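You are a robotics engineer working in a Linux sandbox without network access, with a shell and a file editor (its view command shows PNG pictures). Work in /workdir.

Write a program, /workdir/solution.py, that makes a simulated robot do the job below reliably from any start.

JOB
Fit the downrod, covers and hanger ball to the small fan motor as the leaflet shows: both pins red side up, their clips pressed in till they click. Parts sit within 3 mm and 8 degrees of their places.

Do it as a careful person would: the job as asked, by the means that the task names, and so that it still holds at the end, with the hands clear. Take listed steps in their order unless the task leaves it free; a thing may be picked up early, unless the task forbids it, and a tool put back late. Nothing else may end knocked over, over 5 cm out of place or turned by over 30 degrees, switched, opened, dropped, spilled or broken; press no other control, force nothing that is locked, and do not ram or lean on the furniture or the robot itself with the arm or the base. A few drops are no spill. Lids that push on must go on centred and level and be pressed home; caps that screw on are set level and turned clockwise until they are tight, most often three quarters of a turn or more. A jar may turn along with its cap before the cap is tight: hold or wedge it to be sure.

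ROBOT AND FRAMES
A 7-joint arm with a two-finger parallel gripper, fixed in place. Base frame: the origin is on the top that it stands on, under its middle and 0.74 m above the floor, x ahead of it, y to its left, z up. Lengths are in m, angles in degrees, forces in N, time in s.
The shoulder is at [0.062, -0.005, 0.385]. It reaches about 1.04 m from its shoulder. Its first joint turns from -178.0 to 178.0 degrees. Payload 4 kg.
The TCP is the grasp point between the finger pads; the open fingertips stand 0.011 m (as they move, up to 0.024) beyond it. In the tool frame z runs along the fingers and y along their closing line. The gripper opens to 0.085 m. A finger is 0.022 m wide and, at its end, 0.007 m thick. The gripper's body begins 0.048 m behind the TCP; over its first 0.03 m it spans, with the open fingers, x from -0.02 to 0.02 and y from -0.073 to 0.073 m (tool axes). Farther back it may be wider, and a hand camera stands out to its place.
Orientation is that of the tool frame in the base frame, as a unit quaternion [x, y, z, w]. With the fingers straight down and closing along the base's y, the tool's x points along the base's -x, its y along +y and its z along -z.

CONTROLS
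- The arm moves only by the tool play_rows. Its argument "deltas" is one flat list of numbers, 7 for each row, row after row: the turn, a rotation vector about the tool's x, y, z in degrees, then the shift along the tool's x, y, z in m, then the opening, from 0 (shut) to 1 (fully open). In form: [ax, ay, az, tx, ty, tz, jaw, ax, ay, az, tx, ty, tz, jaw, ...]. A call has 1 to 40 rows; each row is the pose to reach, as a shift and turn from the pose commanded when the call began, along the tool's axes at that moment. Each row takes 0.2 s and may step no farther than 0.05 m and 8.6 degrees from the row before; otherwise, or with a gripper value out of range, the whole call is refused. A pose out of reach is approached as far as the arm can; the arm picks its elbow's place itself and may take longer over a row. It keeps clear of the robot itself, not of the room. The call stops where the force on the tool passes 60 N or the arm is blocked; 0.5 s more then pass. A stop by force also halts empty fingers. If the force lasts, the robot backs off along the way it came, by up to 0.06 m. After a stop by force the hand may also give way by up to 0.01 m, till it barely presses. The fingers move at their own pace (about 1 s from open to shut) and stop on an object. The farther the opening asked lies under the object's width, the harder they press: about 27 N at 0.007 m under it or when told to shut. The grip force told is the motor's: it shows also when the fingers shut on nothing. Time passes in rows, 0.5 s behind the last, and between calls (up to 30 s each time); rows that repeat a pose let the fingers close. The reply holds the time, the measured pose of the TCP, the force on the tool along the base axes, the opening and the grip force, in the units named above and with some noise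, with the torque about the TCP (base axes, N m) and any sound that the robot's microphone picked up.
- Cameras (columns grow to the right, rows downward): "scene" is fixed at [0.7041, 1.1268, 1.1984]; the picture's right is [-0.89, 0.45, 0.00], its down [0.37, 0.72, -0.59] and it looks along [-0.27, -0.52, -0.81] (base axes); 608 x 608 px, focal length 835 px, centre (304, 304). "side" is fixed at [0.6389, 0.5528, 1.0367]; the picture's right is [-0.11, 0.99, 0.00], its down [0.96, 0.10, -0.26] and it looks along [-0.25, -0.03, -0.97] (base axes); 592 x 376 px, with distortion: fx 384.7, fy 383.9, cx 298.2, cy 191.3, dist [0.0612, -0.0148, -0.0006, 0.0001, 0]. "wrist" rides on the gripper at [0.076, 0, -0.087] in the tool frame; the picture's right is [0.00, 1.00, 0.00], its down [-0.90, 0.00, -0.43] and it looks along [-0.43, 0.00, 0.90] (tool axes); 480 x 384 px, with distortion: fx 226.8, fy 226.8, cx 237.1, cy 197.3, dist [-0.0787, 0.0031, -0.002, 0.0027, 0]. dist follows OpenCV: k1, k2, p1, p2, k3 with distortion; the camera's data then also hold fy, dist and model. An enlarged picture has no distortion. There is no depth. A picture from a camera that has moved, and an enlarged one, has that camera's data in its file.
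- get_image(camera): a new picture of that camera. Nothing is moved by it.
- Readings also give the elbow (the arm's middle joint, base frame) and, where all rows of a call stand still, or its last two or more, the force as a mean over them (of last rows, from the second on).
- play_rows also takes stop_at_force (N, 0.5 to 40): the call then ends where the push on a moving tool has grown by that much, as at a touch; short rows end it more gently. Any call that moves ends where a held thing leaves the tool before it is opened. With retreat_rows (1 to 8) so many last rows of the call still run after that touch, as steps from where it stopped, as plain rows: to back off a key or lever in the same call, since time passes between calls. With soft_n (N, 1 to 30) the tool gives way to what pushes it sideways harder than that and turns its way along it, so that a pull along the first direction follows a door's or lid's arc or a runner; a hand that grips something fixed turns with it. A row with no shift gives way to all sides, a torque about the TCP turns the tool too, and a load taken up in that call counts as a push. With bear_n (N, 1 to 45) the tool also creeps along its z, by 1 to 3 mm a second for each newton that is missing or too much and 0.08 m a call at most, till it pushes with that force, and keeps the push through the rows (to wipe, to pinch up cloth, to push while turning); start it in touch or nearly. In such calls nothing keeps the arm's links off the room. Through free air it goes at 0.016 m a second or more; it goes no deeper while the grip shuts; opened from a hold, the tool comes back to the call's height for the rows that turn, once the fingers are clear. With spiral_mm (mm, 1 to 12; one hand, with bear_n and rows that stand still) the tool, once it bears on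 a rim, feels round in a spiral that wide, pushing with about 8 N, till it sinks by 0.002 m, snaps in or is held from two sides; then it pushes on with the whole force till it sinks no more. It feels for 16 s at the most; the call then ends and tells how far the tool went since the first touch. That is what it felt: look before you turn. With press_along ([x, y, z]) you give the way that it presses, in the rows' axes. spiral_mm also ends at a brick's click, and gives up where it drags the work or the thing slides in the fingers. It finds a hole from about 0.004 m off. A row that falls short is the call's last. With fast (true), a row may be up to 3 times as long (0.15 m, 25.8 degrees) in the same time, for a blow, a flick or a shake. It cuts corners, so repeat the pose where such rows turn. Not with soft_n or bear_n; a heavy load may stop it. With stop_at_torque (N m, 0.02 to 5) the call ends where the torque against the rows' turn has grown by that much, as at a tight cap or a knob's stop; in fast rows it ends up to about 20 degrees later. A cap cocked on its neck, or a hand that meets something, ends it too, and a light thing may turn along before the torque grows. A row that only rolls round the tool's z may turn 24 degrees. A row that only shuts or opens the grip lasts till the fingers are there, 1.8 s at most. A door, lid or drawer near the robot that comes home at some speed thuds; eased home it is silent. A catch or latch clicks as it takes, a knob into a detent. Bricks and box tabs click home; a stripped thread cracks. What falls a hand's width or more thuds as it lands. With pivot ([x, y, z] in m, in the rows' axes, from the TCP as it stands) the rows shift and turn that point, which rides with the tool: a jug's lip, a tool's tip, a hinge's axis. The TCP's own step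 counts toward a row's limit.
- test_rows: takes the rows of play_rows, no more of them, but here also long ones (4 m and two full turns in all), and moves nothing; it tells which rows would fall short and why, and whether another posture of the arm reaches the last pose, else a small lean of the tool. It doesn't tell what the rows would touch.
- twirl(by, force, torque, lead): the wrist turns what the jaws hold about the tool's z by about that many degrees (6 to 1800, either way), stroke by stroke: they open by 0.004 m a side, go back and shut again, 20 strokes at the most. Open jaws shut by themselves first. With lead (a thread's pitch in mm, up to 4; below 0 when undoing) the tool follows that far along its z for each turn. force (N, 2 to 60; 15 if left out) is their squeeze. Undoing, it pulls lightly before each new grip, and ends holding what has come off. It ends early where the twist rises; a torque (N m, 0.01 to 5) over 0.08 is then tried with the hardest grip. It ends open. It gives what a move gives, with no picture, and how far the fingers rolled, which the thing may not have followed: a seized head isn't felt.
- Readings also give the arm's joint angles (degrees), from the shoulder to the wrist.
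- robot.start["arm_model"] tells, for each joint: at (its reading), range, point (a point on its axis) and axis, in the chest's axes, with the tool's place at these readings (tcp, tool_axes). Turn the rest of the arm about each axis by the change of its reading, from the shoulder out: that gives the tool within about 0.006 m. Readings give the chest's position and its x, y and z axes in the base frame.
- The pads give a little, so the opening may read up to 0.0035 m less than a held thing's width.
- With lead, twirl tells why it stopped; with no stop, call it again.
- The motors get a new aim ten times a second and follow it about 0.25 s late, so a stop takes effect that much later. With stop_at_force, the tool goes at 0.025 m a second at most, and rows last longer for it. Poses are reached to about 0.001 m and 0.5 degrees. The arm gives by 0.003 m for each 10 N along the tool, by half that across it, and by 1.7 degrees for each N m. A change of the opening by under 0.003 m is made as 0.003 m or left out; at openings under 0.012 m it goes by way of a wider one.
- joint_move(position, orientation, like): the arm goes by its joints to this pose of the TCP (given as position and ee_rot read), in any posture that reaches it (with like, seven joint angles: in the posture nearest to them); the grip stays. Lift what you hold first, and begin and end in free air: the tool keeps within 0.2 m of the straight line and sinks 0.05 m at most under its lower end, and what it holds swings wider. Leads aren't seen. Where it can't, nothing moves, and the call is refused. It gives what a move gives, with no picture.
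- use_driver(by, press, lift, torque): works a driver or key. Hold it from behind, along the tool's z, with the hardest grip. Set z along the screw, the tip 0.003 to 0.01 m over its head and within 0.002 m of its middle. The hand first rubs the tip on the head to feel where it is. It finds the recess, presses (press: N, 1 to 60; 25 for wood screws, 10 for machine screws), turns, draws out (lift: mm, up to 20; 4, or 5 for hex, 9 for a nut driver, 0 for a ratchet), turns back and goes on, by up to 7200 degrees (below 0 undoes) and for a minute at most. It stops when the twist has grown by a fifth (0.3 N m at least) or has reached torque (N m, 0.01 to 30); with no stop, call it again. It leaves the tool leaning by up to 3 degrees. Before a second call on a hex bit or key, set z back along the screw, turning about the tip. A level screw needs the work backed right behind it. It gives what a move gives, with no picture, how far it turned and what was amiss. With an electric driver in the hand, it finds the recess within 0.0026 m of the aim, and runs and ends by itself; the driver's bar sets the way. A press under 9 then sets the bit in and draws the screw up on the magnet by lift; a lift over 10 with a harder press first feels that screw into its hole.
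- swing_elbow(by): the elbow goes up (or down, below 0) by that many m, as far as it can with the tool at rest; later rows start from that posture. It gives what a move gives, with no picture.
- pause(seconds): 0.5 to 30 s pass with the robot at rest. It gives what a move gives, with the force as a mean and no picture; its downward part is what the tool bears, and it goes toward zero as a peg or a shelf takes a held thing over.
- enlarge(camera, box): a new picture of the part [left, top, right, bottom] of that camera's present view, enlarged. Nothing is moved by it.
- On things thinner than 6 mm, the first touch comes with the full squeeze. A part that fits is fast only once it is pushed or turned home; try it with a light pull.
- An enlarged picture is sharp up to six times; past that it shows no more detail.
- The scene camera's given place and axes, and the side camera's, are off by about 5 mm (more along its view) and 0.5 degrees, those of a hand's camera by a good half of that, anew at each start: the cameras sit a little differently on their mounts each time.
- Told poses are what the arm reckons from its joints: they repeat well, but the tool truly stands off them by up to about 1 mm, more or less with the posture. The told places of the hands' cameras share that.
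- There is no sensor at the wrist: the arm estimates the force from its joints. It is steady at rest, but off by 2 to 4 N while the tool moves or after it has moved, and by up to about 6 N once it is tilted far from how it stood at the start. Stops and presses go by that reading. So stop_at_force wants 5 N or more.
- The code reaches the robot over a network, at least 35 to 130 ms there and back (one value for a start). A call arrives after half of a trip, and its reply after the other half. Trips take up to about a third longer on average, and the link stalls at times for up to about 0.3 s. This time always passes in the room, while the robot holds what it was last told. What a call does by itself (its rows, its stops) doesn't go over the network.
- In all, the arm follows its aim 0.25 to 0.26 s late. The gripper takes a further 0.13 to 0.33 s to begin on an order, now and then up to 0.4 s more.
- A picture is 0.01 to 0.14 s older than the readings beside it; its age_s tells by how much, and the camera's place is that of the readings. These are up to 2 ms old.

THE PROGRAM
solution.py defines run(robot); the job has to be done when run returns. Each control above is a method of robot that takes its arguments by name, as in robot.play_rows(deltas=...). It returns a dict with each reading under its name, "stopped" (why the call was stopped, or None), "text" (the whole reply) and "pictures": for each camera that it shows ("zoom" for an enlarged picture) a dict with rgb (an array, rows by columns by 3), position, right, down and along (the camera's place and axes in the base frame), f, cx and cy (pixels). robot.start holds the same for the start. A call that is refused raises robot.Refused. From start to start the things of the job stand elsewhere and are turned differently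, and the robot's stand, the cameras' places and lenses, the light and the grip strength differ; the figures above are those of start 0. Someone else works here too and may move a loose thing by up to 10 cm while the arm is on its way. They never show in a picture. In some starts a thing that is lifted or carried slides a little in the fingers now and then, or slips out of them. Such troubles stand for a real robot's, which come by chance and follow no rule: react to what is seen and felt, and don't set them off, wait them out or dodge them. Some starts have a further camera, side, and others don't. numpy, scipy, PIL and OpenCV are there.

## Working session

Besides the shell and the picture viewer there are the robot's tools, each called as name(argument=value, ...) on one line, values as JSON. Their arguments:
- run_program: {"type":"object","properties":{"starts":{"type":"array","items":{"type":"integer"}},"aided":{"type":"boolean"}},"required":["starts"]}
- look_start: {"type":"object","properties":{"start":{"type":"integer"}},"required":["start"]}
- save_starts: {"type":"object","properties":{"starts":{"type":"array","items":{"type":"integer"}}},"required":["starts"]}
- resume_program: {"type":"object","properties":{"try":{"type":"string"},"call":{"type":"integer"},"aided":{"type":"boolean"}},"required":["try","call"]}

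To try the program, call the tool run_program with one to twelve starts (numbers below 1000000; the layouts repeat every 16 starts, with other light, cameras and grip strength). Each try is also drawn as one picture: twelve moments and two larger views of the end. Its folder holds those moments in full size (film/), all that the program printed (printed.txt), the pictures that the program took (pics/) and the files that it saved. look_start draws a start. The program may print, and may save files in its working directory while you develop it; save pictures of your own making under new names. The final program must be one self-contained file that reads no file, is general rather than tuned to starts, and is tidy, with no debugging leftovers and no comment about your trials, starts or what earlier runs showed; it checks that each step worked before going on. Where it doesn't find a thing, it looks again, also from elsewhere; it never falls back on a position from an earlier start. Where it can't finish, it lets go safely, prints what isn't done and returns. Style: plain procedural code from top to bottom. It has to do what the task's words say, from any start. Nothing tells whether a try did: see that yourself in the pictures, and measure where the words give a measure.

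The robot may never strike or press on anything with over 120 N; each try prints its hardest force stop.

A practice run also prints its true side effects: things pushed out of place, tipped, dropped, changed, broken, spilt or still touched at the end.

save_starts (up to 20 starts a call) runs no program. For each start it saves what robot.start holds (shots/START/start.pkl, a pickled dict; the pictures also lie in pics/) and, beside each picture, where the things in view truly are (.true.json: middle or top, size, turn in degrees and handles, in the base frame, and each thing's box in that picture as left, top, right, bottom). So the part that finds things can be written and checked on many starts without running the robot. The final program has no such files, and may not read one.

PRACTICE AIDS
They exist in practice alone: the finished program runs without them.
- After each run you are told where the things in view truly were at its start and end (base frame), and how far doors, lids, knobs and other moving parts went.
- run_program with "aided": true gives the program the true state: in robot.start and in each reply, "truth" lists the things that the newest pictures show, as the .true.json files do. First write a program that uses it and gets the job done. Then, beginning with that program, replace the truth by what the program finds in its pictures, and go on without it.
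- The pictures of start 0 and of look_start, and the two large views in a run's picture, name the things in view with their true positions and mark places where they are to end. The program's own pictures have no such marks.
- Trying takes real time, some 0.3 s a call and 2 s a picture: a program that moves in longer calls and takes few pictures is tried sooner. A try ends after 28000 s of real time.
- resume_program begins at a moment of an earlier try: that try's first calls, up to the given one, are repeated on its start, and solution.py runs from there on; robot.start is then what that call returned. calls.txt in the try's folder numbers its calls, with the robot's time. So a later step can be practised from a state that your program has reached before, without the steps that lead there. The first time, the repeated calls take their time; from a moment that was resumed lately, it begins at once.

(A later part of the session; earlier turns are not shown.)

run_program(starts=[112,113,114,115,117,119,120,122,124,125,126,127])

```text
start 112: the program ran to its end; ended at 339 s after 242 calls; force stops 0; side effects: dr cover is still touched; picture: runs/016_start112/film.png
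truly, at the start (base frame, m): short downrod middle [0.217, 0.665, 0.085], turned 115.0 degrees; cross pin middle [0.151, 0.723, 0.012], turned -53.0 degrees; coupling cover middle [0.302, 0.675, 0.053], turned 2.0 degrees; trim ring middle [0.382, 0.227, 0.014], turned -148.0 degrees; white canopy middle [0.219, 0.284, 0.035], turned -157.0 degrees; hanger ball middle [0.227, 0.765, 0.035], turned 60.0 degrees; cross pin middle [0.487, 0.557, 0.01], turned 171.0 degrees; spring clip middle [0.394, 0.284, 0.034], turned 90.0 degrees; spring clip middle [0.394, 0.344, 0.034], turned 90.0 degrees; downrod leaflet middle [0.002, 0.455, 0.133], turned 88.0 degrees; small fan motor middle [0.282, 0.49, 0.066], turned 90.0 degrees
truly, at the end (base frame, m): short downrod middle [0.282, 0.489, 0.167], turned 90.0 degrees; cross pin middle [0.282, 0.49, 0.107], turned 90.0 degrees; coupling cover middle [0.302, 0.675, 0.098], turned 2.0 degrees; trim ring middle [0.382, 0.227, 0.014], turned -148.0 degrees; white canopy middle [0.219, 0.284, 0.035], turned -157.0 degrees; hanger ball middle [0.227, 0.765, 0.035], turned 60.0 degrees; cross pin middle [0.487, 0.557, 0.01], turned 171.0 degrees; spring clip middle [0.394, 0.284, 0.034], turned 90.0 degrees; spring clip middle [0.279, 0.47, 0.117], turned 88.0 degrees; small fan motor middle [0.282, 0.49, 0.066], turned 90.0 degrees; green kit board middle [0.312, 0.49, 0.017], turned 90.0 degrees; downrod leaflet middle [0.002, 0.455, 0.133], turned 88.0 degrees
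Trying again: the arm found no clear way.
Trying again: the arm found no clear way.
Trying again: the arm found no clear way.
Trying again: the arm found no clear way.
Trying again: the arm found no clear way.
Trying again: the arm found no clear way.
Trying again: the arm found no clear way.
Trying again: the arm found no clear way.
Stopped: the cover could not be fitted. Not fitted: cover, ring, canopy, ball, upper pin, upper clip.

start 113: the program ran to its end; ended at 420 s after 322 calls; force stops 0; side effects: dr clip is still touched; picture: runs/016_start113/film.png
truly, at the start (base frame, m): short downrod middle [0.615, -0.167, 0.085], turned 25.0 degrees; cross pin middle [0.452, -0.389, 0.014], turned 156.0 degrees; coupling cover middle [0.787, -0.363, 0.053], turned -99.0 degrees; trim ring middle [0.28, -0.405, 0.014], turned 96.0 degrees; white canopy middle [0.205, -0.197, 0.035], turned 0.0 degrees; hanger ball middle [0.715, -0.177, 0.035], turned -30.0 degrees; cross pin middle [0.732, -0.257, 0.014], turned 51.0 degrees; spring clip middle [0.295, -0.344, 0.034], turned 0.0 degrees; small fan motor middle [0.44, -0.232, 0.066], turned 0.0 degrees; downrod leaflet middle [0.454, 0.046, 0.133], turned 5.0 degrees; green kit board middle [0.44, -0.262, 0.017], turned 0.0 degrees
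truly, at the end (base frame, m): short downrod middle [0.444, -0.236, 0.167], turned 0.0 degrees; cross pin middle [0.444, -0.236, 0.107], turned 1.0 degrees; coupling cover middle [0.787, -0.364, 0.053], turned -99.0 degrees; trim ring middle [0.28, -0.406, 0.014], turned 96.0 degrees; white canopy middle [0.205, -0.198, 0.035], turned 0.0 degrees; hanger ball middle [0.715, -0.178, 0.035], turned -30.0 degrees; cross pin middle [0.733, -0.258, 0.014], turned 51.0 degrees; spring clip middle [0.236, -0.345, 0.034], turned 0.0 degrees; spring clip middle [0.401, -0.198, 0.178], turned 8.0 degrees; small fan motor middle [0.444, -0.236, 0.066], turned 0.0 degrees; green kit board middle [0.44, -0.263, 0.017], turned 0.0 degrees; downrod leaflet middle [0.454, 0.046, 0.133], turned 5.0 degrees
Trying again: the lower clip did not click.
Stopped: there is no way to take the lower clip. Not fitted: lower clip, cover, ring, canopy, ball, upper pin, upper clip.

start 114: the program ran to its end; ended at 736 s after 482 calls; force stops 0; side effects: none; picture: runs/016_start114/film.png
truly, at the start (base frame, m): short downrod middle [0.385, -0.183, 0.085], turned -155.0 degrees; cross pin middle [0.222, -0.157, 0.014], turned -80.0 degrees; coupling cover middle [0.367, 0.004, 0.053], turned -107.0 degrees; trim ring middle [0.884, 0.056, 0.014], turned 13.0 degrees; white canopy middle [0.782, -0.199, 0.035], turned -85.0 degrees; hanger ball middle [0.285, -0.173, 0.035], turned 150.0 degrees; cross pin middle [0.629, 0.037, 0.014], turned -99.0 degrees; spring clip middle [0.704, -0.006, 0.034], turned -180.0 degrees; small fan motor middle [0.56, -0.118, 0.066], turned 180.0 degrees; downrod leaflet middle [0.59, -0.391, 0.133], turned 178.0 degrees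; green kit board middle [0.56, -0.088, 0.017], turned 180.0 degrees
truly, at the end (base frame, m): short downrod middle [0.56, -0.118, 0.167], turned -179.0 degrees; cross pin middle [0.558, -0.118, 0.107], turned 180.0 degrees; coupling cover middle [0.56, -0.118, 0.126], turned 158.0 degrees; trim ring middle [0.561, -0.118, 0.149], turned -6.0 degrees; white canopy middle [0.561, -0.118, 0.181], turned -87.0 degrees; hanger ball middle [0.56, -0.118, 0.22], turned -178.0 degrees; cross pin middle [0.627, -0.02, 0.036], turned 90.0 degrees; small fan motor middle [0.56, -0.118, 0.066], turned 180.0 degrees; downrod leaflet middle [0.59, -0.391, 0.133], turned 178.0 degrees; green kit board middle [0.56, -0.088, 0.017], turned -180.0 degrees
Trying again: the upper pin slipped out of the fingers.
Trying again: the upper pin is not seen where it was.
Stopped: not found: upper pin. Not fitted: upper pin, upper clip.

start 115: the program ran to its end; ended at 120 s after 116 calls; force stops 0; side effects: dr rod is still touched; picture: runs/016_start115/film.png
truly, at the start (base frame, m): short downrod middle [0.553, 0.317, 0.085], turned 70.0 degrees; cross pin middle [0.66, 0.051, 0.005], turned 47.0 degrees; coupling cover middle [0.785, 0.234, 0.053], turned -162.0 degrees; trim ring middle [0.538, -0.064, 0.013], turned 180.0 degrees; white canopy middle [0.306, -0.032, 0.035], turned -25.0 degrees; hanger ball middle [0.631, 0.381, 0.035], turned 15.0 degrees; cross pin middle [0.68, 0.349, 0.014], turned 36.0 degrees; spring clip middle [0.41, -0.076, 0.034], turned 45.0 degrees; spring clip middle [0.452, -0.034, 0.034], turned 45.0 degrees; small fan motor middle [0.475, 0.147, 0.066], turned 45.0 degrees; green kit board middle [0.496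, 0.126, 0.017], turned 45.0 degrees; downrod leaflet middle [0.264, 0.308, 0.133], turned 42.0 degrees
truly, at the end (base frame, m): short downrod middle [0.36, -0.164, 0.089], turned 45.0 degrees; cross pin middle [0.66, 0.051, 0.005], turned 47.0 degrees; coupling cover middle [0.785, 0.233, 0.053], turned -162.0 degrees; trim ring middle [0.538, -0.064, 0.013], turned 180.0 degrees; white canopy middle [0.306, -0.032, 0.035], turned -25.0 degrees; hanger ball middle [0.631, 0.381, 0.035], turned 15.0 degrees; cross pin middle [0.68, 0.349, 0.014], turned 36.0 degrees; spring clip middle [0.41, -0.076, 0.034], turned 45.0 degrees; spring clip middle [0.452, -0.034, 0.034], turned 45.0 degrees; small fan motor middle [0.475, 0.147, 0.066], turned 45.0 degrees; green kit board middle [0.496, 0.126, 0.017], turned 45.0 degrees; teal t-shirt middle [-0.007, -0.318, 0.022], its own corners (two of the hem, then the upper outer ends) [[0.045, -0.337, 0.003], [-0.014, -0.32, 0.002], [0.014, -0.251, 0.001], [-0.057, -0.431, 0.002]], the middle of its top edge [-0.064, -0.311, 0.002], 22% lying open
Trying again: the rod is not seen in the fingers.
Trying again: the rod is not seen in the fingers.
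Trying again: the rod is not seen in the fingers.
Trying again: the rod is not seen in the fingers.
Trying again: the rod is not seen in the fingers.
Trying again: the rod is not seen in the fingers.
Trying again: the rod is not seen in the fingers.
Trying again: the rod is not seen in the fingers.
Stopped: the rod could not be fitted. Not fitted: rod, lower pin, lower clip, cover, ring, canopy, ball, upper pin, upper clip.

start 117: the program ran to its end; ended at 352 s after 268 calls; force stops 0; side effects: none; picture: runs/016_start117/film.png
truly, at the start (base frame, m): short downrod middle [0.588, 0.282, 0.085], turned 70.0 degrees; cross pin middle [0.589, 0.347, 0.014], turned 33.0 degrees; coupling cover middle [0.824, 0.292, 0.053], turned 8.0 degrees; trim ring middle [0.232, -0.176, 0.005], turned 54.0 degrees; white canopy middle [0.303, -0.006, 0.035], turned -169.0 degrees; hanger ball middle [0.666, 0.345, 0.035], turned 15.0 degrees; cross pin middle [0.765, 0.092, 0.011], turned 10.0 degrees; small fan motor middle [0.511, 0.112, 0.066], turned 45.0 degrees; downrod leaflet middle [0.333, 0.325, 0.133], turned 49.0 degrees; green kit board middle [0.532, 0.091, 0.017], turned 45.0 degrees
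truly, at the end (base frame, m): short downrod middle [0.482, 0.087, 0.167], turned 46.0 degrees; cross pin middle [0.5, 0.106, 0.105], turned 47.0 degrees; coupling cover middle [0.824, 0.292, 0.053], turned 8.0 degrees; trim ring middle [0.232, -0.176, 0.005], turned 54.0 degrees; white canopy middle [0.303, -0.007, 0.035], turned -169.0 degrees; hanger ball middle [0.666, 0.345, 0.035], turned 15.0 degrees; cross pin middle [0.765, 0.091, 0.011], turned 12.0 degrees; small fan motor middle [0.482, 0.087, 0.066], turned 47.0 degrees; green kit board middle [0.532, 0.09, 0.017], turned 45.0 degrees; downrod leaflet middle [0.333, 0.325, 0.133], turned 49.0 degrees
Stopped: there is no way to take the lower pin. Not fitted: lower pin, lower clip, cover, ring, canopy, ball, upper pin, upper clip.

start 119: the program ran to its end; ended at 763 s after 511 calls; force stops 0; side effects: none; picture: runs/016_start119/film.png
truly, at the start (base frame, m): short downrod middle [0.217, 0.615, 0.085], turned 115.0 degrees; cross pin middle [0.278, 0.588, 0.014], turned -106.0 degrees; coupling cover middle [0.47, 0.771, 0.051], turned 128.0 degrees; trim ring middle [0.481, 0.341, 0.012], turned -15.0 degrees; white canopy middle [0.318, 0.097, 0.035], turned -140.0 degrees; hanger ball middle [0.227, 0.715, 0.035], turned 60.0 degrees; cross pin middle [0.369, 0.649, 0.014], turned -32.0 degrees; spring clip middle [0.394, 0.236, 0.034], turned 90.0 degrees; spring clip middle [0.394, 0.296, 0.034], turned 90.0 degrees; small fan motor middle [0.282, 0.44, 0.066], turned 90.0 degrees; green kit board middle [0.312, 0.44, 0.017], turned 90.0 degrees
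truly, at the end (base frame, m): short downrod middle [0.283, 0.44, 0.167], turned 88.0 degrees; cross pin middle [0.282, 0.44, 0.107], turned 90.0 degrees; coupling cover middle [0.282, 0.44, 0.126], turned 130.0 degrees; trim ring middle [0.283, 0.44, 0.149], turned 13.0 degrees; white canopy middle [0.283, 0.441, 0.181], turned 136.0 degrees; hanger ball middle [0.282, 0.439, 0.22], turned 89.0 degrees; cross pin middle [0.282, 0.439, 0.227], turned 89.0 degrees; spring clip middle [0.279, 0.419, 0.237], turned 87.0 degrees; small fan motor middle [0.282, 0.44, 0.066], turned 90.0 degrees; green kit board middle [0.312, 0.44, 0.017], turned 90.0 degrees; downrod leaflet middle [0.006, 0.464, 0.133], turned 85.0 degrees

start 120: the program ran to its end; ended at 221 s after 152 calls; force stops 0; side effects: none; picture: runs/016_start120/film.png
truly, at the start (base frame, m): short downrod middle [0.588, 0.352, 0.085], turned 70.0 degrees; cross pin middle [0.858, 0.34, 0.013], turned -85.0 degrees; coupling cover middle [0.714, 0.211, 0.053], turned 40.0 degrees; trim ring middle [0.344, -0.121, 0.014], turned 112.0 degrees; white canopy middle [0.329, 0.07, 0.035], turned -12.0 degrees; hanger ball middle [0.666, 0.416, 0.035], turned 15.0 degrees; cross pin middle [0.814, 0.232, 0.016], turned -45.0 degrees; spring clip middle [0.445, -0.041, 0.034], turned 45.0 degrees; small fan motor middle [0.51, 0.183, 0.066], turned 45.0 degrees; green kit board middle [0.532, 0.161, 0.017], turned 45.0 degrees; downrod leaflet middle [0.306, 0.363, 0.133], turned 39.0 degrees
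truly, at the end (base frame, m): short downrod middle [0.511, 0.183, 0.167], turned 46.0 degrees; cross pin middle [0.861, 0.344, 0.011], turned -74.0 degrees; coupling cover middle [0.714, 0.211, 0.053], turned 40.0 degrees; trim ring middle [0.344, -0.121, 0.014], turned 112.0 degrees; white canopy middle [0.329, 0.07, 0.035], turned -12.0 degrees; hanger ball middle [0.666, 0.416, 0.035], turned 15.0 degrees; cross pin middle [0.814, 0.231, 0.016], turned -45.0 degrees; green kit board middle [0.532, 0.161, 0.017], turned 45.0 degrees; small fan motor middle [0.511, 0.183, 0.066], turned 45.0 degrees
Trying again: the fingers did not close on the lower pin.
Stopped: there is no way to take the lower pin. Not fitted: lower pin, lower clip, cover, ring, canopy, ball, upper pin, upper clip.

start 122: the program ran to its end; ended at 805 s after 559 calls; force stops 0; side effects: none; picture: runs/016_start122/film.png
truly, at the start (base frame, m): short downrod middle [0.624, 0.387, 0.085], turned 70.0 degrees; cross pin middle [0.771, 0.169, 0.011], turned -86.0 degrees; coupling cover middle [0.867, 0.318, 0.053], turned -4.0 degrees; trim ring middle [0.561, -0.02, 0.014], turned 142.0 degrees; white canopy middle [0.355, 0.076, 0.035], turned 45.0 degrees; hanger ball middle [0.701, 0.451, 0.035], turned 15.0 degrees; cross pin middle [0.599, 0.072, 0.014], turned -160.0 degrees; spring clip middle [0.48, -0.006, 0.034], turned 45.0 degrees; spring clip middle [0.523, 0.037, 0.034], turned 45.0 degrees; downrod leaflet middle [0.349, 0.371, 0.133], turned 44.0 degrees; small fan motor middle [0.546, 0.218, 0.066], turned 45.0 degrees; green kit board middle [0.567, 0.197, 0.017], turned 45.0 degrees
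truly, at the end (base frame, m): short downrod middle [0.545, 0.217, 0.167], turned 45.0 degrees; cross pin middle [0.544, 0.217, 0.227], turned 45.0 degrees; coupling cover middle [0.544, 0.217, 0.126], turned 13.0 degrees; trim ring middle [0.543, 0.218, 0.149], turned 173.0 degrees; white canopy middle [0.544, 0.218, 0.181], turned 150.0 degrees; hanger ball middle [0.544, 0.217, 0.22], turned 45.0 degrees; cross pin middle [0.545, 0.218, 0.107], turned 45.0 degrees; spring clip middle [0.528, 0.205, 0.237], turned 44.0 degrees; small fan motor middle [0.544, 0.218, 0.066], turned 45.0 degrees; green kit board middle [0.567, 0.197, 0.017], turned 45.0 degrees; downrod leaflet middle [0.349, 0.371, 0.133], turned 44.0 degrees
Trying again: the canopy is not seen where it was.

start 124: the program ran to its end; ended at 932 s after 609 calls; force stops 0; side effects: none; picture: runs/016_start124/film.png
truly, at the start (base frame, m): short downrod middle [0.402, 0.143, 0.085], turned -110.0 degrees; cross pin middle [0.404, 0.088, 0.014], turned -35.0 degrees; coupling cover middle [0.269, 0.34, 0.053], turned 136.0 degrees; trim ring middle [0.33, 0.441, 0.012], turned 18.0 degrees; white canopy middle [0.658, 0.407, 0.035], turned 48.0 degrees; hanger ball middle [0.324, 0.079, 0.035], turned -165.0 degrees; cross pin middle [0.423, 0.448, 0.014], turned -139.0 degrees; spring clip middle [0.545, 0.536, 0.034], turned -135.0 degrees; spring clip middle [0.503, 0.494, 0.034], turned -135.0 degrees; small fan motor middle [0.479, 0.312, 0.066], turned -135.0 degrees; downrod leaflet middle [0.653, 0.105, 0.133], turned -130.0 degrees; green kit board middle [0.458, 0.334, 0.017], turned -135.0 degrees
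truly, at the end (base frame, m): short downrod middle [0.478, 0.312, 0.167], turned -136.0 degrees; cross pin middle [0.477, 0.311, 0.107], turned -135.0 degrees; coupling cover middle [0.478, 0.312, 0.126], turned 153.0 degrees; trim ring middle [0.478, 0.312, 0.149], turned -23.0 degrees; white canopy middle [0.478, 0.313, 0.181], turned 48.0 degrees; hanger ball middle [0.477, 0.312, 0.22], turned -137.0 degrees; cross pin middle [0.477, 0.312, 0.227], turned -137.0 degrees; spring clip middle [0.494, 0.324, 0.237], turned -140.0 degrees; small fan motor middle [0.477, 0.312, 0.066], turned -135.0 degrees; green kit board middle [0.457, 0.333, 0.017], turned -135.0 degrees; downrod leaflet middle [0.653, 0.105, 0.133], turned -130.0 degrees
Trying again: the cover is not seen in the fingers.
Trying again: the upper clip slipped out of the fingers.

start 125: the program ran to its end; ended at 783 s after 515 calls; force stops 0; side effects: none; picture: runs/016_start125/film.png
truly, at the start (base frame, m): short downrod middle [0.588, 0.352, 0.085], turned 70.0 degrees; cross pin middle [0.648, 0.09, 0.014], turned -49.0 degrees; coupling cover middle [0.813, 0.324, 0.053], turned 55.0 degrees; trim ring middle [0.566, 0.014, 0.014], turned 125.0 degrees; white canopy middle [0.344, 0.073, 0.035], turned -137.0 degrees; hanger ball middle [0.666, 0.416, 0.035], turned 15.0 degrees; cross pin middle [0.641, 0.319, 0.014], turned 101.0 degrees; spring clip middle [0.445, -0.041, 0.034], turned 45.0 degrees; spring clip middle [0.487, 0.001, 0.034], turned 45.0 degrees; downrod leaflet middle [0.334, 0.41, 0.133], turned 47.0 degrees; small fan motor middle [0.51, 0.183, 0.066], turned 45.0 degrees
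truly, at the end (base frame, m): short downrod middle [0.511, 0.182, 0.167], turned 47.0 degrees; cross pin middle [0.511, 0.183, 0.107], turned 46.0 degrees; coupling cover middle [0.51, 0.182, 0.126], turned 38.0 degrees; trim ring middle [0.51, 0.183, 0.149], turned 109.0 degrees; white canopy middle [0.51, 0.183, 0.181], turned -18.0 degrees; hanger ball middle [0.51, 0.182, 0.22], turned 48.0 degrees; cross pin middle [0.51, 0.182, 0.227], turned 48.0 degrees; spring clip middle [0.495, 0.169, 0.238], turned 44.0 degrees; small fan motor middle [0.51, 0.183, 0.066], turned 45.0 degrees; green kit board middle [0.532, 0.161, 0.017], turned 45.0 degrees; downrod leaflet middle [0.334, 0.41, 0.133], turned 47.0 degrees
Trying again: the cover is not seen where it was.

start 126: the program ran to its end; ended at 510 s after 419 calls; force stops 0; side effects: dr clip is still touched; picture: runs/016_start126/film.png
truly, at the start (base frame, m): short downrod middle [0.615, -0.217, 0.085], turned 25.0 degrees; cross pin middle [0.703, -0.476, 0.01], turned 137.0 degrees; coupling cover middle [0.737, -0.385, 0.053], turned -76.0 degrees; trim ring middle [0.234, -0.46, 0.014], turned -5.0 degrees; white canopy middle [0.234, -0.239, 0.035], turned 98.0 degrees; hanger ball middle [0.715, -0.227, 0.035], turned -30.0 degrees; cross pin middle [0.516, -0.415, 0.014], turned -2.0 degrees; spring clip middle [0.235, -0.394, 0.034], turned 0.0 degrees; spring clip middle [0.295, -0.394, 0.034], turned 0.0 degrees; small fan motor middle [0.44, -0.282, 0.066], turned 0.0 degrees; green kit board middle [0.44, -0.312, 0.017], turned 0.0 degrees
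truly, at the end (base frame, m): short downrod middle [0.44, -0.283, 0.167], turned 0.0 degrees; cross pin middle [0.451, -0.283, 0.107], turned 0.0 degrees; coupling cover middle [0.737, -0.386, 0.053], turned -76.0 degrees; trim ring middle [0.234, -0.46, 0.014], turned -5.0 degrees; white canopy middle [0.234, -0.239, 0.035], turned 98.0 degrees; hanger ball middle [0.715, -0.228, 0.035], turned -30.0 degrees; cross pin middle [0.517, -0.416, 0.014], turned -2.0 degrees; spring clip middle [0.236, -0.394, 0.034], turned 0.0 degrees; spring clip middle [0.397, -0.239, 0.15], turned -33.0 degrees; small fan motor middle [0.441, -0.283, 0.066], turned 0.0 degrees; green kit board middle [0.44, -0.313, 0.017], turned 0.0 degrees; downrod leaflet middle [0.469, -0.011, 0.133], turned -3.0 degrees
Trying again: the lower clip did not click.
Stopped: there is no way to take the lower clip. Not fitted: lower clip, cover, ring, canopy, ball, upper pin, upper clip.

start 127: the program ran to its end; ended at 211 s after 132 calls; force stops 0; side effects: none; picture: runs/016_start127/film.png
truly, at the start (base frame, m): short downrod middle [0.217, 0.615, 0.085], turned 115.0 degrees; cross pin middle [0.479, 0.691, 0.01], turned 155.0 degrees; coupling cover middle [0.455, 0.435, 0.053], turned 102.0 degrees; trim ring middle [0.237, 0.222, 0.014], turned 110.0 degrees; white canopy middle [0.278, 0.088, 0.035], turned 89.0 degrees; hanger ball middle [0.227, 0.715, 0.035], turned 60.0 degrees; cross pin middle [0.39, 0.697, 0.014], turned 2.0 degrees; spring clip middle [0.394, 0.236, 0.034], turned 90.0 degrees; spring clip middle [0.394, 0.296, 0.034], turned 90.0 degrees; downrod leaflet middle [0.02, 0.475, 0.133], turned 93.0 degrees; small fan motor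 middle [0.282, 0.44, 0.066], turned 90.0 degrees; green kit board middle [0.312, 0.44, 0.017], turned 90.0 degrees
truly, at the end (base frame, m): short downrod middle [0.217, 0.615, 0.085], turned 115.0 degrees; cross pin middle [0.479, 0.691, 0.01], turned 155.0 degrees; coupling cover middle [0.455, 0.435, 0.053], turned 102.0 degrees; trim ring middle [0.237, 0.222, 0.014], turned 110.0 degrees; white canopy middle [0.278, 0.088, 0.035], turned 89.0 degrees; hanger ball middle [0.227, 0.715, 0.035], turned 60.0 degrees; cross pin middle [0.39, 0.697, 0.014], turned 2.0 degrees; spring clip middle [0.394, 0.236, 0.034], turned 90.0 degrees; spring clip middle [0.394, 0.296, 0.034], turned 90.0 degrees; small fan motor middle [0.282, 0.44, 0.066], turned 90.0 degrees; downrod leaflet middle [0.02, 0.475, 0.133], turned 93.0 degrees; green kit board middle [0.312, 0.44, 0.017], turned 90.0 degrees
Stopped: not found: upper pin. Not fitted: rod, lower pin, lower clip, cover, ring, canopy, ball, upper pin, upper clip.
```

```bash
cd /workdir; ls; wc -l src/*.py
```

```text
__pycache__
build.sh
core.py
dev.py
e1.py
edit.py
lg.py
lib0.py
mont.py
ov.py
pics
runs
shots
solution.py
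src
src_015
src_v1
src_v2
start0
sv.py
t
tab.py
v
  102 src/a_head.py
  136 src/b_shapes.py
   86 src/b_shapes2.py
  281 src/c_vision.py
  391 src/d_arm.py
  172 src/e_plan.py
   93 src/f_kit.py
  202 src/g_find.py
  424 src/h_fit.py
 1887 total
```

```bash
cd /workdir; cat src/h_fit.py
```

```text
# ---------------------------------------------------------------- handling parts

# In the leaflet's order: what each part goes on, and its seat in that part's frame.
SEATS = {"rod": ("motor", (0, 0, 91)), "lower pin": ("motor", (SLEEVE, 0, LOWER_HOLE)),
         "lower clip": ("lower pin", (-PIN_HOLE, 0, -9.8)), "cover": ("rod", (0, 0, -9)), "ring": ("cover", (0, 0, 62)),
         "canopy": ("cover", (0, 0, 72)), "ball": ("rod", (0, 0, 104)), "upper pin": ("ball", (SLEEVE, 0, BALL_HOLE)),
         "upper clip": ("upper pin", (-PIN_HOLE, 0, -9.8))}
# How far from its seat a part is halted to be lined up; at the last halt it is about to enter.
HALTS = dict(rod=(48, 43, 39, 35), pin=(54, 51, 48.5, 46), clip=(24, 21, 18, 15.3), cover=(175, 165, 112),
             ring=(112, 104, 36, 30), canopy=(102, 94, 24, 19), ball=(63, 59, 55, 51))
ENTRY = dict(rod=32, pin=42, clip=12, cover=160, ring=99, canopy=89, ball=48)
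# The point of a part to look at while it is fitted, and how much round it.
FOCUS = dict(rod=((0, 0, 10), 110), pin=((-30, 0, 0), 90), clip=((0, 3, 12), 55), cover=((0, 0, 45), 150),
             ring=((0, 0, 0), 100), canopy=((0, 0, 20), 150), ball=((0, 0, 15), 100))
# How far a fitted part may have shifted since it was last seen.
PLAY = dict(rod=(0.2, 0.2, 0.2, 0.6, 0.6, 1), pin=(0.8, 0.3, 0.3, 2.5, 0.6, 0.6), clip=(1, 1, 1.5, 3, 3, 4),
            cover=(0.6, 0.6, 0.5, 0.6, 0.6, 1), ring=(0.6, 0.6, 1, 1, 1, 1), canopy=(0.8, 0.8, 1, 1, 1, 1),
            ball=(0.8, 0.8, 0.4, 0.7, 0.7, 1.5))
IN_THE_FINGERS = np.array([1.5, 0.4, 1.5, 1.5, 3, 1.5])


def way_out(name):
    """The direction, in the part's frame, from which it is pushed to its seat."""
    return X if kind(name) == "pin" else Z


def seat_of(name, short=0.0):
    """Where a part is to end, or so far short of that. A clip stands upright in its pin's hole, however the pin has rolled."""
    host, place = SEATS[name]
    T = things[host]["T"]
    if kind(name) == "clip":
        hole, upright = [-PIN_HOLE, 0, 0], seat_of(host)
        T = shift(carry(T, hole) - carry(upright, hole)) @ upright
    return T @ shift(place + short * way_out(name))


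def misfit(name):
    """How far a part is short of its seat, how far beside the way to it, and by how much it is turned."""
    D = inverse(seat_of(name)) @ pose_of(name)
    short = float(D[:3, 3] @ way_out(name))
    angle = angle_between(D[:3, 2], Z) if things[name]["shape"].get("plain") else apart(D, np.eye(4))[1]
    return short, float(np.linalg.norm(D[:3, 3] - short * way_out(name))), angle


def is_seated(name):
    short, beside, angle = misfit(name)
    return np.hypot(short, beside) < 2.5 and angle < (4 if name in ("rod", "ball") else 6)


def is_entered(name):
    """Whether the part is so far on its way that it can only be moved along it."""
    short, beside, _ = misfit(name)
    return -10 < short < ENTRY[kind(name)] and beside < 12


def steer(name, pose, **how):
    """Moves the held part from where it is seen to be to the pose."""
    return glide(pose @ inverse(pose_of(name)) @ rig["aim"], **how)


def doubt_grip(name, spread):
    way = things[name]["way"]
    doubt(things[name], spread, shift(way["point"] - way["T"][:3, 3]) @ way["T"])


def look_at_load(name, free=(), fixed=()):
    """Measures how the held part sits in the fingers, together with the things that it is to go on."""
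    point, size = FOCUS[kind(name)]
    for slack in (1, 5):
        doubt_grip(name, slack * IN_THE_FINGERS)
        if observe(carry(pose_of(name), point), size, [name, *free], fixed):
            return
    raise Trouble(f"the {name} is not seen in the fingers")


def hosts_of(name):
    """The fitted parts to measure along with this one, each allowed its play, and the motor if it is near."""
    host = SEATS[name][0]
    free = [n for n in (host, "ball" if name == "upper clip" else "rod") if n not in ("motor", name)]
    for n in free:
        doubt(things[n], PLAY[kind(n)])
    return list(dict.fromkeys(free)), ["motor"] if name in ("rod", "lower pin", "lower clip", "cover") else []


def look_in_place(name):
    """Measures a part that rests on the motor against what it rests on. Returns whether it is seen."""
    doubt(things[name], 3 * np.array(PLAY[kind(name)]))
    free, fixed = hosts_of(name)
    return observe(middle_of(name), frame_size(things[name]["shape"]) + 25, [name, *free], fixed)


def follow_motor():
    """Measures whether the motor has slid on the board, with the rod in it."""
    motor = doubt(things["motor"], [2, 2, 0.02, 0.01, 0.01, 0.7])
    before = motor["T"]
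    observe(carry(before, [0, 0, 105]), 90, ["motor"])
    things["rod"]["T"] = motor["T"] @ inverse(before) @ things["rod"]["T"]


def look_at_resting(name):
    if is_entered(name):
        seen = look_in_place(name)
    else:
        doubt_resting(things[name], [2, 2, 1, 2, 2, 3] if kind(name) != "clip" else [1, 1, 0.7, 2, 2, 2])
        seen = observe(middle_of(name), frame_size(things[name]["shape"]), [name])
    if not seen:
        things[name]["lost"] = True
        raise Trouble(f"the {name} is not seen where it was")


def look_at_fitted(name):
    """Measures a part that has been let go on the motor; where it isn't seen well, looks from another side."""
    thing, short = things[name], misfit(name)[0]
    sunk = shift(-short * seat_of(name)[:3, 2]) @ thing["T"]
    guesses = [thing["T"]] if kind(name) in ("pin", "clip") or short < 1 else [sunk, thing["T"]]
    for azimuth in (None, 0, 90, -90):
        if azimuth is not None:
            look_from(middle_of(name), outward(middle_of(name)) + azimuth, -5, 260)
        for thing["T"] in guesses:
            if look_in_place(name):
                return
    thing["lost"] = True
    raise Trouble(f"the {name} is not seen where it was let go")


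def withdraw(distance=50.0):
    """Takes the open hand away by the clearest of a few straight ways."""
    back, closing = -rig["aim"][:3, 2], rig["aim"][:3, 1]

    def room(way):
        poses = [shift(way * h) @ tool_now() for h in (3, 7, 12, 20, 30, distance)]
        return sum(min(hand_room(T, rig["width"], ["table"]), 4) for T in poses) - 100 * (not in_reach(poses[-1], 3))

    inward = unit((rig["arm"]["points"][0] - rig["aim"][:3, 3]) * [1, 1, 0])
    ways = [Z, back, unit(back + Z), unit(back + 0.5 * inward), unit(Z + 0.5 * inward), unit(back - 0.5 * back[2] * Z)]
    way = max(ways, key=room)
    glide(shift(10 * unit(way - closing * (way @ closing))) @ rig["aim"], shift(way * distance) @ rig["aim"], pace=8)


def let_go(name):
    thing = things[name]
    thing.update(T=pose_of(name), held=False)
    set_jaws(CLIP_RELEASE if kind(name) == "clip" else thing["way"]["opening"])
    withdraw()


def pick(name, way):
    """Comes down on the part and takes it. Returns False if it turns out not to lie as the grip needs it."""
    thing = things[name]
    if kind(name) == "clip":
        look_from(middle_of(name), heading(-thing["T"][:3, 0]), 25, 190)
        look_at_resting(name)
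    set_jaws(way["opening"])
    travel(shift(0, 0, 45) @ thing["T"] @ way["onto"])
    for height in (15, 0):
        look_at_resting(name)
        onto = thing["T"] @ way["onto"]
        if np.isinf(cost_of_taking(name, way, onto, -0.8)):
            return False
        if glide(shift(0, 0, height) @ onto @ inverse(tool_now()) @ rig["aim"], pace=3 if height else 1.5, stop_at_force=8):
            raise Trouble(f"the hand met something on its way to the {name}")
    miss = (inverse(tool_now()) @ onto)[:3, 3]
    set_jaws(max(0.0, way["width"] - 8))
    if rig["width"] > way["width"] + 1:
        glide(rig["aim"], dwell=3)
    if not max(0.5, way["width"] - 4) < rig["width"] < way["width"] + 2.5:
        set_jaws(way["opening"])
        raise Trouble(f"the fingers did not close on the {name}")
    thing.update(T=shift(miss * [1, 0, 1]) @ inverse(way["T"]), held=True, way=way, gripped=rig["width"])
    return True


def lift(name):
    glide(shift(0, 0, 30) @ rig["aim"], raised(rig["aim"], 45), pace=4)
    look_at_load(name)


def lay_down(name, place):
    travel(shift(0, 0, 25) @ place @ inverse(things[name]["T"]))
    look_at_load(name)
    steer(name, shift(0, 0, 6) @ place, pace=4, stop_at_force=6)
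    steer(name, shift(0, 0, -0.5) @ place, pace=1.2, stop_at_force=6)
    let_go(name)


def goals_for(name, first, last=0.0):
    """The ways through which the part may go, from so far short of its seat to so far."""
    if things[name]["shape"].get("plain"):
        spins = [(0, spin) for spin in range(0, 360, 15)]
    elif name in ("rod", "ball"):
        off = heading((inverse(seat_of(name)) @ pose_of(name))[:3, 0])
        spins = [(abs(wrapped(spin - off)), spin) for spin in (0, 180)]
    else:
        spins = [(0, 0)]
    stops = [last, *[-2] * (kind(name) == "clip"), *np.linspace(last, first, int((first - last) / 45) + 2)[1:]]
    return [(cost, [seat_of(name, short) @ turn(Z, spin) for short in stops]) for cost, spin in spins]


def aimed(name, way, goal):
    """The grip, with how far short of the seat it brings the part; a symmetric part's turn is counted from the goal."""
    D = inverse(seat_of(name)) @ goal
    spin = turn(Z, heading(D[:3, 0]))
    things[name]["T"] = things[name]["T"] @ inverse(spin)
    return dict(way, T=spin @ way["T"], onto=spin @ way["onto"], point=carry(spin, way["point"]),
                short=round(D[:3, 3] @ way_out(name)))


def choose_plan(name):
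    """A grip, then either the pose to push the part to or the place to lay it down for a better grip."""
    first = HALTS[kind(name)][0]
    if is_entered(name):
        return plan_taking(name, goals_for(name, max(misfit(name)[0], 0)), relay=False)
    twin = name.replace("lower", "upper")
    for last, relay in product((0, 14) if kind(name) == "pin" else (0,), (False, True)):
        for _ in range(1 + (twin != name)):
            if not things[name].get("lost") and (plan := plan_taking(name, goals_for(name, first, last), relay)):
                return plan
            things[name], things[twin] = things[twin], things[name]
    return None


def fetch(name):
    """Takes the part with a grip in which it can be fitted."""
    for _ in range(7):
        lost = [n for n, thing in things.items() if thing.get("lost")]
        if lost:
            search(lost, [middle_of(n) for n in lost])
        plan, entered = choose_plan(name), is_entered(name)
        if plan is None:
            raise Impasse(f"there is no way to take the {name}")
        way, goal, place = plan
        if goal is not None:
            way = aimed(name, way, goal[0])
        if pick(name, way):
            if not entered:
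                lift(name)
            if goal is not None:
                return None
            lay_down(name, place)
    raise Trouble(f"the {name} could not be taken")


# ---------------------------------------------------------------- fitting parts

def push(name, short, force, pace=1.5):
    """Pushes the held part on till it is so far short of its seat. Returns whether it met that force first."""
    way = seat_of(name)[:3, :3] @ way_out(name)
    return glide(shift(way * (short - misfit(name)[0])) @ rig["aim"], pace=pace, stop_at_force=force)


def line_up(name, short):
    """Looks at the held part and brings it onto its way, so far short of the seat. Returns whether it met something."""
    look_at_load(name, *hosts_of(name))
    return steer(name, seat_of(name, short), pace=3, stop_at_force=8)


def bring_in(name):
    """Carries the held part to its way in and along that till it is about to enter."""
    halts = HALTS[kind(name)]
    aside = shift(-25, 10, 20) if kind(name) == "clip" else np.eye(4)
    travel(seat_of(name, halts[0]) @ aside @ inverse(things[name]["T"]))
    for short in halts[kind(name) != "clip":]:
        if line_up(name, short):
            return


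def sidesteps(name, step):
    """Small steps to the sides of a part's way in, first across the edges of the cross holes."""
    first = Z if kind(name) == "pin" else X
    return [shift(step * k * side) for k in (1, 2) for side in (first, -first, Y, -Y)]


def slide_home(name):
    """Pushes the part to its seat; where it catches on an edge, eases it back and tries a little to the side."""
    end, asides = things[name]["way"]["short"], sidesteps(name, 0.9)
    stroke_length, beyond, slack = (16, 1.2, 1.2) if kind(name) == "pin" else (200, 0.6, 3.5)
    for _ in range(20):
        target = max(end - beyond, misfit(name)[0] - stroke_length)
        stopped = push(name, target, 10 - len(asides) / 2.7)
        if stopped and name == "lower pin":
            follow_motor()
        look_at_load(name, *hosts_of(name))
        left = misfit(name)[0]
        if left < end + slack * (2 if stopped else 1):
            return
        if stopped or left > target + 3.5:
            if not asides:
                break
            push(name, left + (3 if stopped else left - target + 2), 15)
            look_at_load(name, *hosts_of(name))
            steer(name, seat_of(name, misfit(name)[0] - 1) @ asides.pop(0), pace=1, stop_at_force=12)
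    raise Trouble(f"the {name} does not slide home")


def find_hole(name):
    """Sinks the clip's straight leg into the pin's hole."""
    halts = HALTS["clip"]
    for aside in sidesteps(name, 0.6):
        push(name, min(misfit(name)[0], 5), 6, pace=0.8)
        look_at_load(name, *hosts_of(name))
        short, beside, _ = misfit(name)
        if short < 8 and beside < 2.2:
            return
        push(name, halts[-3], 15)
        line_up(name, halts[-2])
        look_at_load(name, *hosts_of(name))
        steer(name, seat_of(name, halts[-1]) @ aside, pace=3, stop_at_force=8)
    raise Trouble(f"the {name} does not find the pin's hole")


def press_down(name):
    """Presses the clip down in small steps and takes the load off again. Returns whether it was heard to snap.

    Under load the arm gives way to the side, which would twist the clip; each step makes up for that."""
    pin_out = max(0.0, misfit(SEATS[name][0])[0] - 0.6)
    seat = seat_of(name, misfit(name)[0]) @ shift(-pin_out, 0, 0)
    down, centring = -seat[:3, 2], shift(seat[:3, 3] - pose_of(name)[:3, 3])
    unloaded, line, bias = centring @ rig["aim"], carry(centring, rig["tool"][:3, 3]), rig["force"]

    def step(length):
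        off = line - rig["tool"][:3, 3]
        glide(shift(off + (length - off @ down) * down) @ rig["aim"], pace=0.7)

    rig["heard"] = ""
    for _ in range(24):
        step(1.2)
        if "snap" in rig["heard"] or np.linalg.norm(rig["force"] - bias) > 32:
            break
    glide(shift(down * ((rig["tool"][:3, 3] - line) @ down + 0.3)) @ unloaded, pace=1.5)
    step(0)
    return "snap" in rig["heard"]


def roll_upright(name):
    """Rolls the pin by its clip till both stand upright."""
    pin = SEATS[name][0]
    for _ in range(4):
        look_at_load(name, *hosts_of(name))
        roll = max((turn_vector(inverse(seat_of(n)) @ pose_of(n))[0] for n in (pin, name)), key=abs)
        if abs(roll) < 4:
            return
        axis = things[pin]["T"]
        glide(turned_about(rig["aim"], axis[:3, 3], turn(axis[:3, 0], -np.clip(0.8 * roll, -5, 5))), pace=0.7, stop_at_force=8)


def click_home(name):
    for _ in range(3):
        find_hole(name)
        if press_down(name):
            things[name]["clicked"] = True
            return roll_upright(name)
        push(name, 7, 30)
        look_at_load(name, *hosts_of(name))
    raise Trouble(f"the {name} did not click")


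def is_done(name):
    thing = things[name]
    return not thing["held"] and not thing.get("lost") and ("clicked" in thing if kind(name) == "clip" else is_seated(name))


def free_hand():
    """Lets go of what is held: in place if it has entered its seat, else on an open spot of the board."""
    name = held()
    if not name:
        return withdraw()
    if is_entered(name):
        return let_go(name)
    if misfit(name)[1] < 12:
        push(name, HALTS[kind(name)][0], 15)
    thing, centred = things[name], shift(-middle_of(name)) @ pose_of(name)
    for spot, yaw in product(free_spots(name), sorted(range(-180, 180, 20), key=abs)):
        place = turn(Z, yaw) @ centred
        place = shift(spot - Z * carry(place, thing["shape"]["skin"])[:, 2].min()) @ place
        if np.isfinite(cost_of_taking(name, thing["way"], place @ inverse(thing["T"]))):
            return lay_down(name, place)
    raise Impasse(f"there is no place to put the {name} down")


def fit_part(name):
    """Fetches the part, fits it and checks it; tries anew when something goes wrong."""
    troubled = False
    for _ in range(8):
        try:
            if troubled:
                troubled = False
                free_hand()
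            fetch(name)
            line_up(name, misfit(name)[0] + 0.5) if is_entered(name) else bring_in(name)
            click_home(name) if kind(name) == "clip" else slide_home(name)
            let_go(name)
            look_at_fitted(name)
        except Impasse:
            raise
        except Trouble as trouble:
            print(f"Trying again: {trouble}.")
            troubled = True
        if is_done(name):
            return
    raise Impasse(f"the {name} could not be fitted")


def survey():
    """Finds the kit, measures the cameras on it and finds the parts."""
    find_kit()
    calibrate()
    over(230, -50)
    calibrate_scene_camera()
    for name in ("lower clip", "upper clip"):
        things[name] = estimate(in_holder(name), PLAY["clip"], SHAPES["clip"])
    search(["cover", "canopy", "rod", "ball", "ring", "lower pin", "upper pin"])


def run(robot):
    set_up(robot)
    done = []
    try:
        survey()
        for name in SEATS:
            fit_part(name)
            done.append(name)
        glide(raised(rig["aim"], 60))
    except (Trouble, robot.Refused) as trouble:
        print(f"Stopped: {trouble}. Not fitted: {', '.join(name for name in SEATS if name not in done)}.")
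```

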